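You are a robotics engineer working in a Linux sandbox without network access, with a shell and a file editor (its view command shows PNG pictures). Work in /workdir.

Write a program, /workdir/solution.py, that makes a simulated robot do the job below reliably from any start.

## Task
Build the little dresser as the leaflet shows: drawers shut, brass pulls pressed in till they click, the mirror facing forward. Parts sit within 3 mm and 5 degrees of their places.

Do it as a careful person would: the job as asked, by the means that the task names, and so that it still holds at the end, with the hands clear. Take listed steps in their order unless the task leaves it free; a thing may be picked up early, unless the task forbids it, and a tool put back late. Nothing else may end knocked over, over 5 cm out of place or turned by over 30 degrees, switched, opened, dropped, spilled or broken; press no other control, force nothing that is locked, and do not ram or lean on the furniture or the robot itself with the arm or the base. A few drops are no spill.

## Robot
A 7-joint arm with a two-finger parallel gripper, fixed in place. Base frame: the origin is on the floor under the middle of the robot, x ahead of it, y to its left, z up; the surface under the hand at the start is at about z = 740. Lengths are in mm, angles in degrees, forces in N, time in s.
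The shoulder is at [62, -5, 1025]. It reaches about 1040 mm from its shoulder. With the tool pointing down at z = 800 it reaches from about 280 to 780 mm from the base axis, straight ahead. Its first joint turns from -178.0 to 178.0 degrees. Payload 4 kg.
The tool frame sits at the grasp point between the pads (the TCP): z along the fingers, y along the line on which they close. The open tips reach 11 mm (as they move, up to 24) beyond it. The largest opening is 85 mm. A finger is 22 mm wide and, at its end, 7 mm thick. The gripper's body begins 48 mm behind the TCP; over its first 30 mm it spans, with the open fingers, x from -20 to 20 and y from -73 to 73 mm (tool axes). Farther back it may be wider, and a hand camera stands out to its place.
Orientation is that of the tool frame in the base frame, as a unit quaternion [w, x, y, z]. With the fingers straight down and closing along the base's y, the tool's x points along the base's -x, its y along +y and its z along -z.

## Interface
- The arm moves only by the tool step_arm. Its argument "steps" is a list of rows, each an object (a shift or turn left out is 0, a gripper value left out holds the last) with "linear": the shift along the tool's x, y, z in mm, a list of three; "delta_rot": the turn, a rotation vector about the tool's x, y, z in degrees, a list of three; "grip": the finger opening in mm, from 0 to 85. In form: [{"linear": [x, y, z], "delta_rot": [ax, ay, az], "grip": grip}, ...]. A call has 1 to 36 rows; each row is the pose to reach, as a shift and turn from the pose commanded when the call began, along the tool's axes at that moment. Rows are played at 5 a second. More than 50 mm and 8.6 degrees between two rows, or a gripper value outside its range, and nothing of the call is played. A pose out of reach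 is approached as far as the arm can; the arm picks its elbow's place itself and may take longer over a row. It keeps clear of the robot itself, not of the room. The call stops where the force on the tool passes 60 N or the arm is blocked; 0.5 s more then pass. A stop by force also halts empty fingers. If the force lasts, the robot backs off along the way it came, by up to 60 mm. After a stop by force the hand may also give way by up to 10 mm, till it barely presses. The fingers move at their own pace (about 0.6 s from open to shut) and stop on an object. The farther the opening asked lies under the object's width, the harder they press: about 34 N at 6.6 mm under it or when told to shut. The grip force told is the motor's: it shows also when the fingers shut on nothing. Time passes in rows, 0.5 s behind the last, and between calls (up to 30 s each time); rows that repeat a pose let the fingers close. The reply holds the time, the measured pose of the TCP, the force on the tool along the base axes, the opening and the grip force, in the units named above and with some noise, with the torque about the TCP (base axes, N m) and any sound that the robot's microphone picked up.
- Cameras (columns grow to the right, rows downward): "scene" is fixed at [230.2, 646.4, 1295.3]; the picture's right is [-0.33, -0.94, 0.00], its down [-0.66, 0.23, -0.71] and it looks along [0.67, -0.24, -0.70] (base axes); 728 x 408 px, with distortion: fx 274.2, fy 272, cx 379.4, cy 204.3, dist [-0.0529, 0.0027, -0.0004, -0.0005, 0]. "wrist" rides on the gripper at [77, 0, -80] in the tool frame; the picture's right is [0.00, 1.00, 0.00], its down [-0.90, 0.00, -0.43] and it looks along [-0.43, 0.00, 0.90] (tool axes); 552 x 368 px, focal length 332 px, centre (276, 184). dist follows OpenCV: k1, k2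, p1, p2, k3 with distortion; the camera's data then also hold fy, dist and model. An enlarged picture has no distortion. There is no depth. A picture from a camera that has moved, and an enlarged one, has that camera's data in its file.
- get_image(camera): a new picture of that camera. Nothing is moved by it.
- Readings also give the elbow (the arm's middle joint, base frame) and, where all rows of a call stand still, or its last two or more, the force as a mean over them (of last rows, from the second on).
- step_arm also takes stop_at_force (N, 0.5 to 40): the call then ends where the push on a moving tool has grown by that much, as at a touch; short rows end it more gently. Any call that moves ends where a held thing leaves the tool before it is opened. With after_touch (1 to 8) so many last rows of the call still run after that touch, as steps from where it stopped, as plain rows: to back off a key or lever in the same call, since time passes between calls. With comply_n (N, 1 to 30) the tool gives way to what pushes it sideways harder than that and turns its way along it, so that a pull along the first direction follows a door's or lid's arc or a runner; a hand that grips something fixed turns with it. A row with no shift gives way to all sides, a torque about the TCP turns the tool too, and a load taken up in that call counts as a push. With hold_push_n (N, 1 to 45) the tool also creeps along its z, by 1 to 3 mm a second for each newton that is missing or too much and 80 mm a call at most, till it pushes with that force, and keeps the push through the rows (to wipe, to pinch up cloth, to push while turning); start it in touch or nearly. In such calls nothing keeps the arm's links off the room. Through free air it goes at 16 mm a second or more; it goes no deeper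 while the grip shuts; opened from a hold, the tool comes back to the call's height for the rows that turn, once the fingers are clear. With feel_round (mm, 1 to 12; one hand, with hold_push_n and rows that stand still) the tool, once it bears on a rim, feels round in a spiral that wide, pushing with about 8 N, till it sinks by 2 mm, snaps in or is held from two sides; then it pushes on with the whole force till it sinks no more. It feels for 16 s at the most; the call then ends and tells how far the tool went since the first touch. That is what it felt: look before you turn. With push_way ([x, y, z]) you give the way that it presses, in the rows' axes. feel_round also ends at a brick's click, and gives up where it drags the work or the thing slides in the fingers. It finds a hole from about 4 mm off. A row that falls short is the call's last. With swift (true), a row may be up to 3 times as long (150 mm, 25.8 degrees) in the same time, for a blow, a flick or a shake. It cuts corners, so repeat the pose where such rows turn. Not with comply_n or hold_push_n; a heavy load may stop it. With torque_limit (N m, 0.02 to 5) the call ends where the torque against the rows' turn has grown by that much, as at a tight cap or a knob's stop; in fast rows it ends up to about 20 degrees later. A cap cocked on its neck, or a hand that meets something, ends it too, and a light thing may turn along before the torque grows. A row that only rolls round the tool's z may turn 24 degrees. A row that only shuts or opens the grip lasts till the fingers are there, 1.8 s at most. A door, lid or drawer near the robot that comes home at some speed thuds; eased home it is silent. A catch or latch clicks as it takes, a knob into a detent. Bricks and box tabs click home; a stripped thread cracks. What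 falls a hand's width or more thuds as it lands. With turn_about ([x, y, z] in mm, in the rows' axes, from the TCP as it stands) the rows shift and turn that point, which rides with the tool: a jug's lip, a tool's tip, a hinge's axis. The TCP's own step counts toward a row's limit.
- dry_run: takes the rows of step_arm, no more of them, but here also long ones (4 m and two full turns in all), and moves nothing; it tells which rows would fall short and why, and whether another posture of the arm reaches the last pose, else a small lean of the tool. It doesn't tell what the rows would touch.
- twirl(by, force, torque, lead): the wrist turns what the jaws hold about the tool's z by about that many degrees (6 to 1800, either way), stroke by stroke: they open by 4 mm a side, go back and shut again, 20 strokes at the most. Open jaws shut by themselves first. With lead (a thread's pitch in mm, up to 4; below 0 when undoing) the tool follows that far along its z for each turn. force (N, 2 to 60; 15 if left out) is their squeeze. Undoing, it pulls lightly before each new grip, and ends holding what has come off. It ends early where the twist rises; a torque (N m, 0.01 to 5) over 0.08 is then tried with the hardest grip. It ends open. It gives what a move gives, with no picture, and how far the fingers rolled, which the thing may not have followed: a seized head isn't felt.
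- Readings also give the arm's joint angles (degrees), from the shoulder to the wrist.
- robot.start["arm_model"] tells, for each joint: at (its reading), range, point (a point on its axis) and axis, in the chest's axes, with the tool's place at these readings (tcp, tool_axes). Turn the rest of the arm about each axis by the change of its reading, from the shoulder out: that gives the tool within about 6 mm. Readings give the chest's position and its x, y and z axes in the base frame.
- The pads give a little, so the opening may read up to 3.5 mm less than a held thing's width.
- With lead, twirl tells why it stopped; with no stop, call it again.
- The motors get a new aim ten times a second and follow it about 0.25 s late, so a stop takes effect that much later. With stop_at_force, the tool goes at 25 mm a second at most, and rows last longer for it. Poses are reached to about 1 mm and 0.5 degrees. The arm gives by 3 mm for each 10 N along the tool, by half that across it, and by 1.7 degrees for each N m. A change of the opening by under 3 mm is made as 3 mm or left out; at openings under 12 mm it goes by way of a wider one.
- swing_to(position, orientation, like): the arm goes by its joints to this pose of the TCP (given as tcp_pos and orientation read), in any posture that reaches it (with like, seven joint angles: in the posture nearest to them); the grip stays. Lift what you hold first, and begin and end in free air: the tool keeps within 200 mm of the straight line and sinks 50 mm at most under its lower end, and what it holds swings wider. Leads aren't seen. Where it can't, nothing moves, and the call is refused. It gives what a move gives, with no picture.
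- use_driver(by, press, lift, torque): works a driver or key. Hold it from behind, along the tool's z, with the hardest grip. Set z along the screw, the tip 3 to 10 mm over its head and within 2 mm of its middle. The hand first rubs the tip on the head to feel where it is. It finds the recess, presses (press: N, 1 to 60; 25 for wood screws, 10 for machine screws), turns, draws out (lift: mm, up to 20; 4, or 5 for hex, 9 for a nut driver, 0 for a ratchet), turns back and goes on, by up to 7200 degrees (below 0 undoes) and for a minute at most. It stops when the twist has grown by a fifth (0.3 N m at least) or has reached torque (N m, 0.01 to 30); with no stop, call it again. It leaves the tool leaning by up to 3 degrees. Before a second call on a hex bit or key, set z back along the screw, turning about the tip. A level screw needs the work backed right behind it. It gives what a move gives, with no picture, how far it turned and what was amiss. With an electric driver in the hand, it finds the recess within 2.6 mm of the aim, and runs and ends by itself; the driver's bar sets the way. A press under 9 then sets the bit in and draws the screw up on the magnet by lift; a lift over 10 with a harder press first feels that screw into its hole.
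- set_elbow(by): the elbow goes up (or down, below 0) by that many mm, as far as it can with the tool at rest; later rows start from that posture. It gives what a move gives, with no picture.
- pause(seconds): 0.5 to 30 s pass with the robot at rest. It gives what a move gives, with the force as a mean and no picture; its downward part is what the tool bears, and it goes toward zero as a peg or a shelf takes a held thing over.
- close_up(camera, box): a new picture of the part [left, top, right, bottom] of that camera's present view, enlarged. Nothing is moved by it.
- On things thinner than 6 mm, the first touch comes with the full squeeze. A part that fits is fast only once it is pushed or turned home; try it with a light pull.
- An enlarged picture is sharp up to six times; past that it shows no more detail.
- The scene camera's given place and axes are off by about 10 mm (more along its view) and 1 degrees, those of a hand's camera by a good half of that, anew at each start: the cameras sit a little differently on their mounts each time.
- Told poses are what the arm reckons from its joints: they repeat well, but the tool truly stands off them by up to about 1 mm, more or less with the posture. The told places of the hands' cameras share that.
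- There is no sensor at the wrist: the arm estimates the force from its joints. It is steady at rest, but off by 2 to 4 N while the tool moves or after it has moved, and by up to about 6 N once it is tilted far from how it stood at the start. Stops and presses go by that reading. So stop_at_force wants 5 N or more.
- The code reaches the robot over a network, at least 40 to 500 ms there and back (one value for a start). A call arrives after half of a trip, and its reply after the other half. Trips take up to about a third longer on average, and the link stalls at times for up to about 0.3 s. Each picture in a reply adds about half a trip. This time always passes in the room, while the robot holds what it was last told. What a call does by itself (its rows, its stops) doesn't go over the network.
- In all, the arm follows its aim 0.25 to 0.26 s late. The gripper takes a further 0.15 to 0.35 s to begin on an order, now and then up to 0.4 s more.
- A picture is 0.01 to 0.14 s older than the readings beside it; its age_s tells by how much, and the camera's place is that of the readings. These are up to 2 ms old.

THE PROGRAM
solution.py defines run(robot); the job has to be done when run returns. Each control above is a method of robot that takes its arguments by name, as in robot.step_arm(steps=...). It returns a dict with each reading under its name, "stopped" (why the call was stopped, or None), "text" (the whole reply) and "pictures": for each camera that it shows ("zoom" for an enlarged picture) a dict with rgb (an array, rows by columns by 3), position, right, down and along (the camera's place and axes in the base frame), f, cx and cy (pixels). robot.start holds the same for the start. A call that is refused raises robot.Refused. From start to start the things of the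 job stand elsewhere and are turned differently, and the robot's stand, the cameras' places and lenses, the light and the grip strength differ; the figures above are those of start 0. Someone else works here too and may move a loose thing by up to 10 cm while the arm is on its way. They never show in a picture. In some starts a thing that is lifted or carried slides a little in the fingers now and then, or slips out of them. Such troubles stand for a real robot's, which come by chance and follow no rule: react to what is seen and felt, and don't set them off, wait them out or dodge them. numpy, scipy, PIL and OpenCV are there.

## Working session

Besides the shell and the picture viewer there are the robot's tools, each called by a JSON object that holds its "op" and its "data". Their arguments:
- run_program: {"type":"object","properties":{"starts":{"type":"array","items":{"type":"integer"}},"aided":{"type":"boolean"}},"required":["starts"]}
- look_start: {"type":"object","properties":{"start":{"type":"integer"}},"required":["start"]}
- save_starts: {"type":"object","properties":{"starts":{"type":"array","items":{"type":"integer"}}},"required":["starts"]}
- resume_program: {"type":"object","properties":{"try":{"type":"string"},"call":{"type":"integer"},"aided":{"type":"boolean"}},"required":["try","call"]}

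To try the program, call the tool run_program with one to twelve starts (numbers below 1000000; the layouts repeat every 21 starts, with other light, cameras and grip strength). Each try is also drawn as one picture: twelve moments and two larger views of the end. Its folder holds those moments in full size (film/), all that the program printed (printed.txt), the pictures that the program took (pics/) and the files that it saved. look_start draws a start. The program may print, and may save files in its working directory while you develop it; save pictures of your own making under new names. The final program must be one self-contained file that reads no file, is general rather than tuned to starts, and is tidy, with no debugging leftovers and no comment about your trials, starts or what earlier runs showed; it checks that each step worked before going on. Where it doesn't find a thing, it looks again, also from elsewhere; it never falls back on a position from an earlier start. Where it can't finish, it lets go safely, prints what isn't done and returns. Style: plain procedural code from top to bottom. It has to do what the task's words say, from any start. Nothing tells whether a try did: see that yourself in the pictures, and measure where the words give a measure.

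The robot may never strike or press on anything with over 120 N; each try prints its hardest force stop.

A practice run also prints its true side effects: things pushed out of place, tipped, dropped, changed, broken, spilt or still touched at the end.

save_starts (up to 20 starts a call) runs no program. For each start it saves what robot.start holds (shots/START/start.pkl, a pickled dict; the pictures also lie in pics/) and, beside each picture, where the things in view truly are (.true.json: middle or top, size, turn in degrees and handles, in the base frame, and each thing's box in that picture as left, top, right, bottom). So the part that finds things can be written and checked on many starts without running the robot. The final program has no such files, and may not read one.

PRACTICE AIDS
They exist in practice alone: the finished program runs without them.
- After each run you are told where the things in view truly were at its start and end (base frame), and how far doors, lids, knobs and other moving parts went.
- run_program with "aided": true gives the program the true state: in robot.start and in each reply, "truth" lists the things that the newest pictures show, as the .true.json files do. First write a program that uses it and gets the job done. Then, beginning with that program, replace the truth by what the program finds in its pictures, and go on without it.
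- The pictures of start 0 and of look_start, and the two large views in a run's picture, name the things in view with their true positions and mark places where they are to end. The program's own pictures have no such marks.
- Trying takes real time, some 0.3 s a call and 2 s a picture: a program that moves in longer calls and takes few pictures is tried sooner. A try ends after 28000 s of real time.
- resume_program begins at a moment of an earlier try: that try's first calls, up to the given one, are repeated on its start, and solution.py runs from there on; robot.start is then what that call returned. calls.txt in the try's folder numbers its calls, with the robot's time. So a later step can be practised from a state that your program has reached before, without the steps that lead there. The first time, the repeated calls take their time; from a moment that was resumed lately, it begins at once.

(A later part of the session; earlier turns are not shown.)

View /workdir/dev/ends043.png

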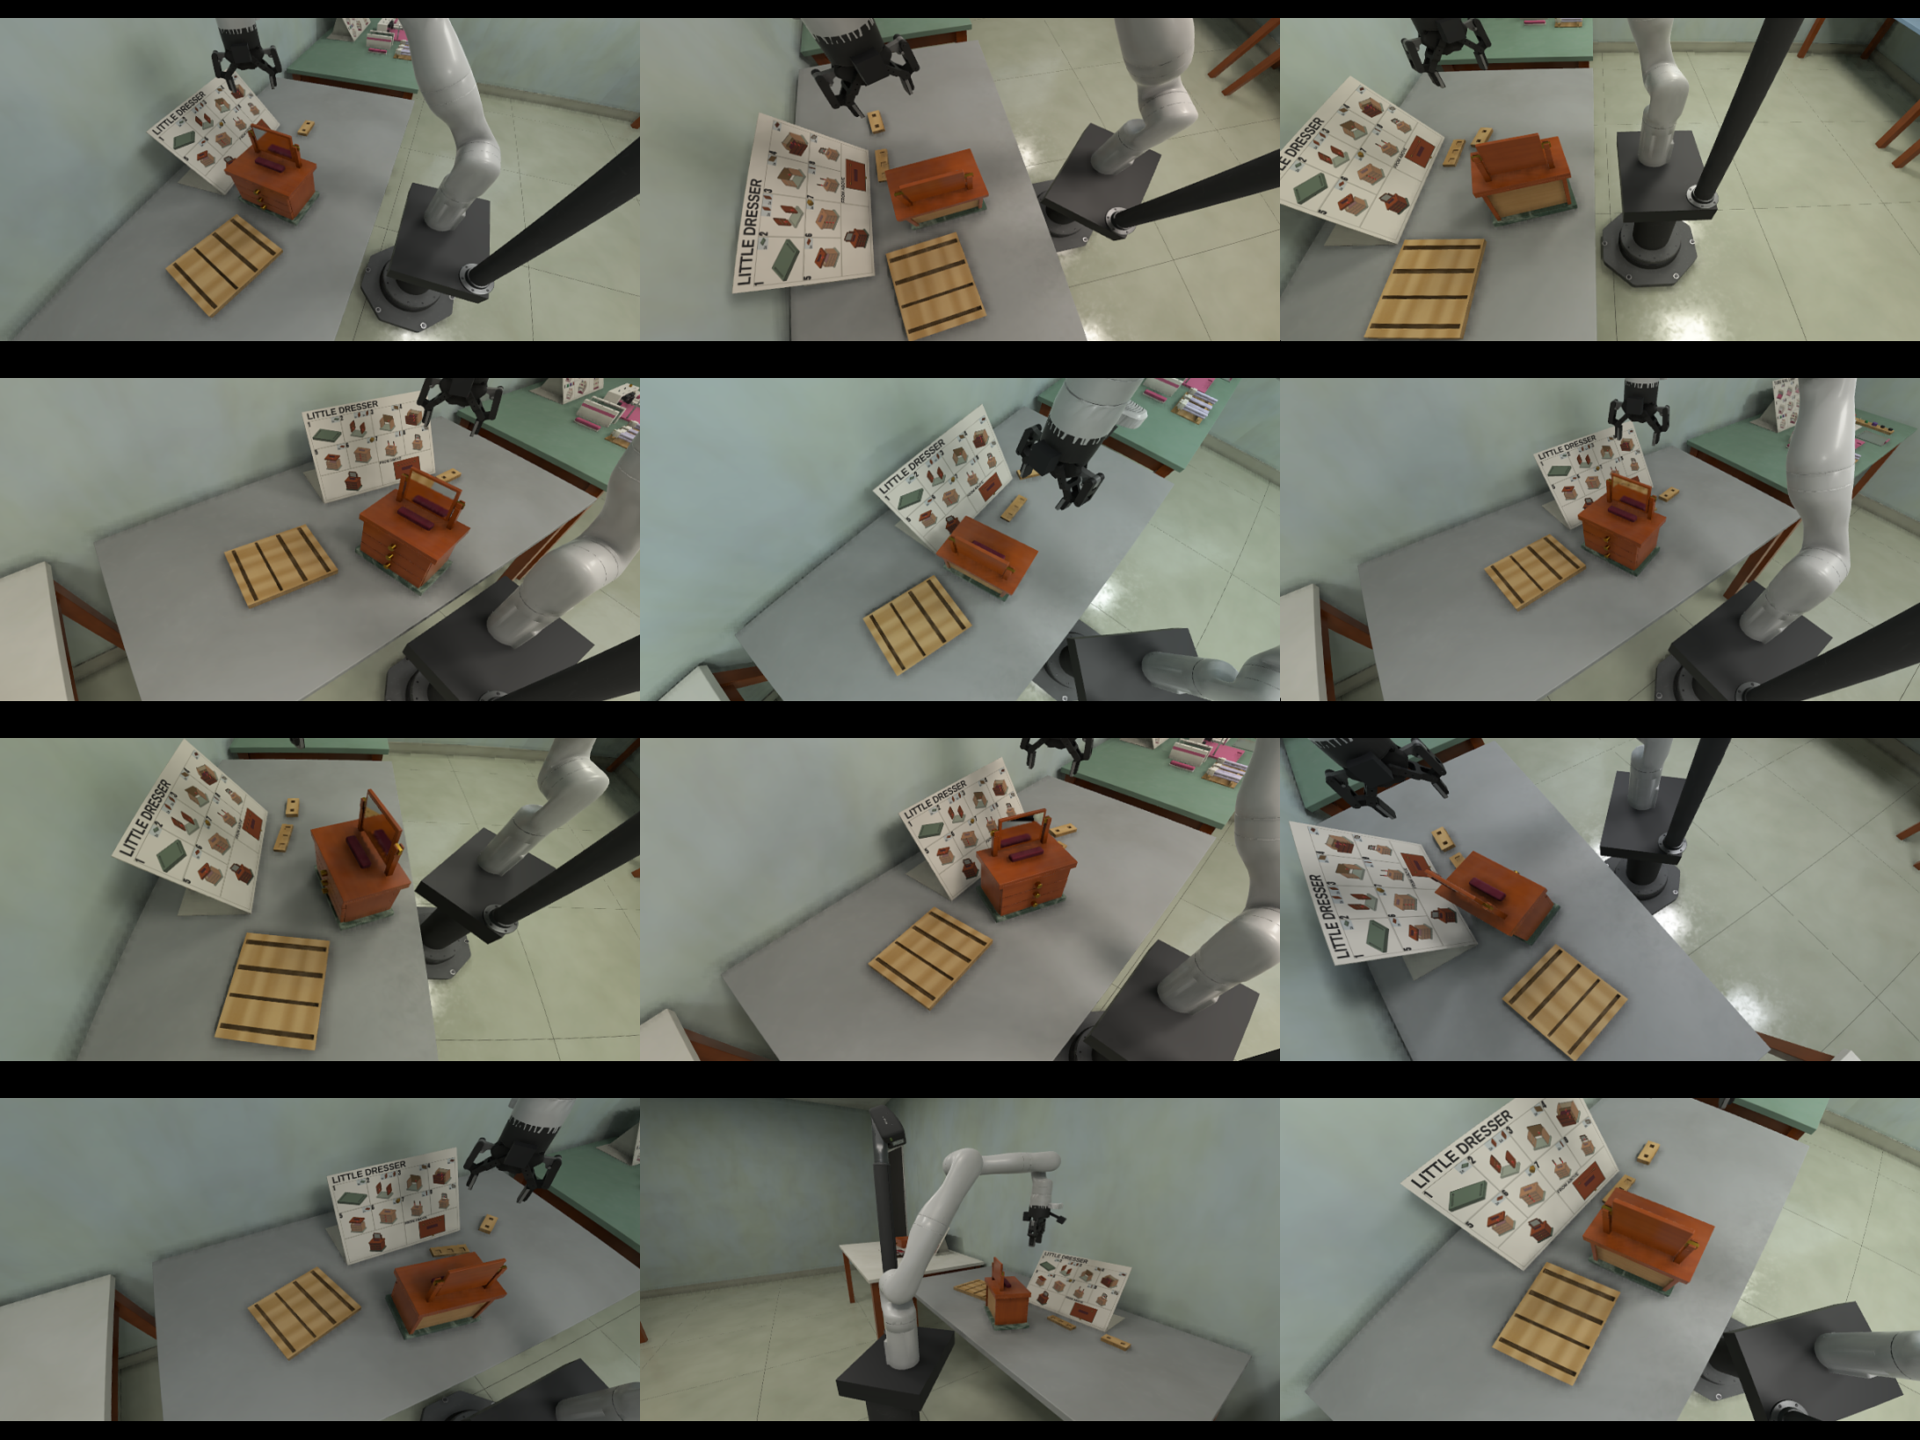

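View /workdir/runs/043_start164/film.png

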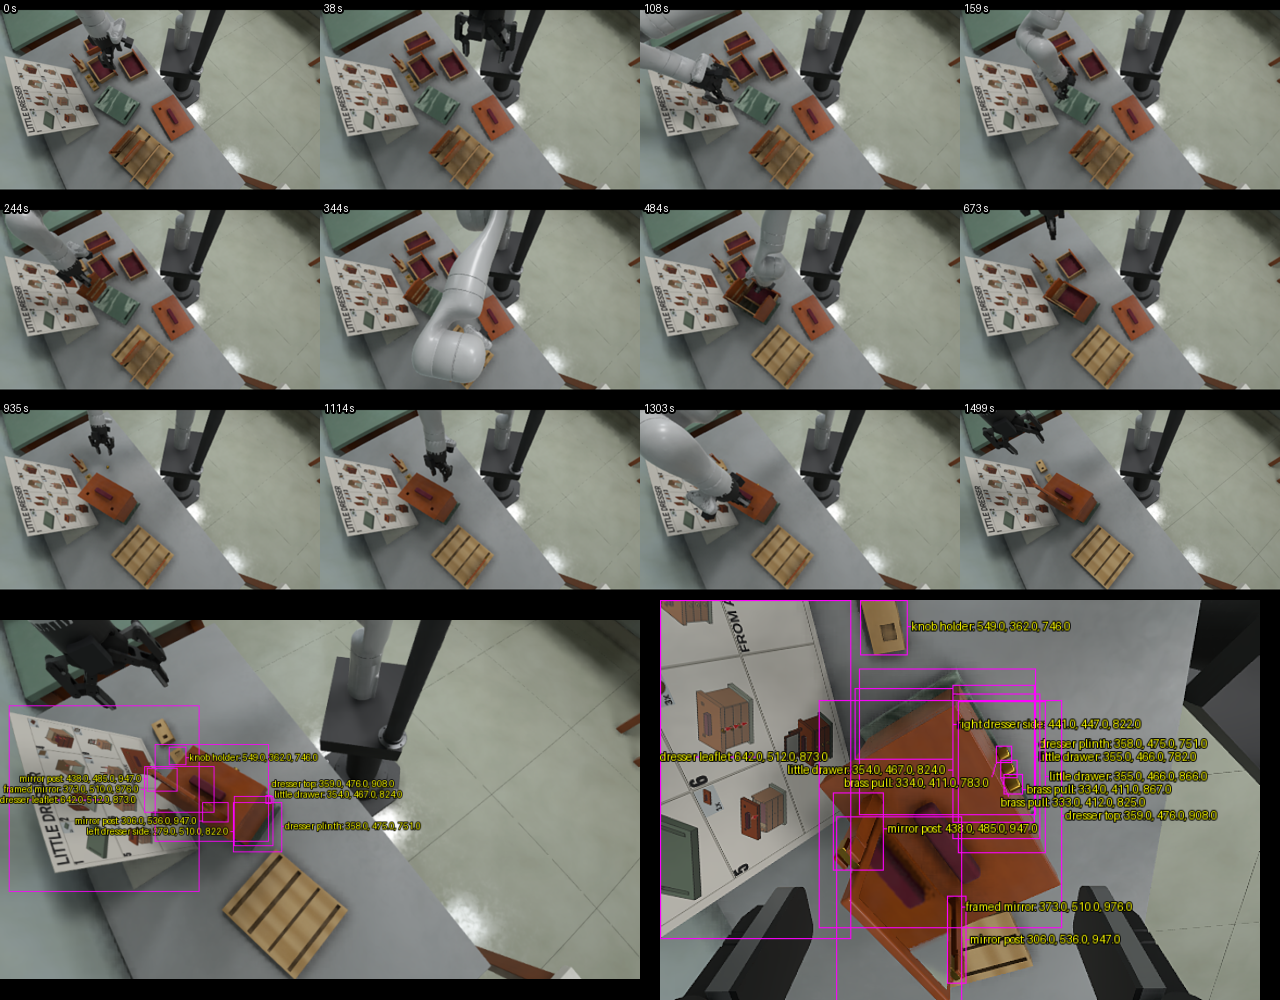

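```bash
cd /workdir && cmp solution.py runs/043_start167/solution.py && echo same-as-tested && python3 -m py_compile solution.py && grep -n "^import\|^from\|print(\|open(\|pickle\|truth" solution.py
```

```text
same-as-tested
7:from copy import deepcopy
8:from functools import cache
9:from itertools import product
10:from types import SimpleNamespace
12:import cv2
13:import numpy as np
14:from scipy.optimize import least_squares
15:from scipy.spatial.transform import Rotation
2561:            print(f"At the {name}: {trouble}.")
2623:        print(f"While clearing away: {trouble}.")
2630:        print(f"While clearing away: {trouble}.")
2640:        print(f"Not quite in place: {', '.join(amiss)}." if amiss else "The dresser is built.")
2642:        print(f"Stopped, since {trouble}. Not put in: {', '.join(parts_left())}.")
```

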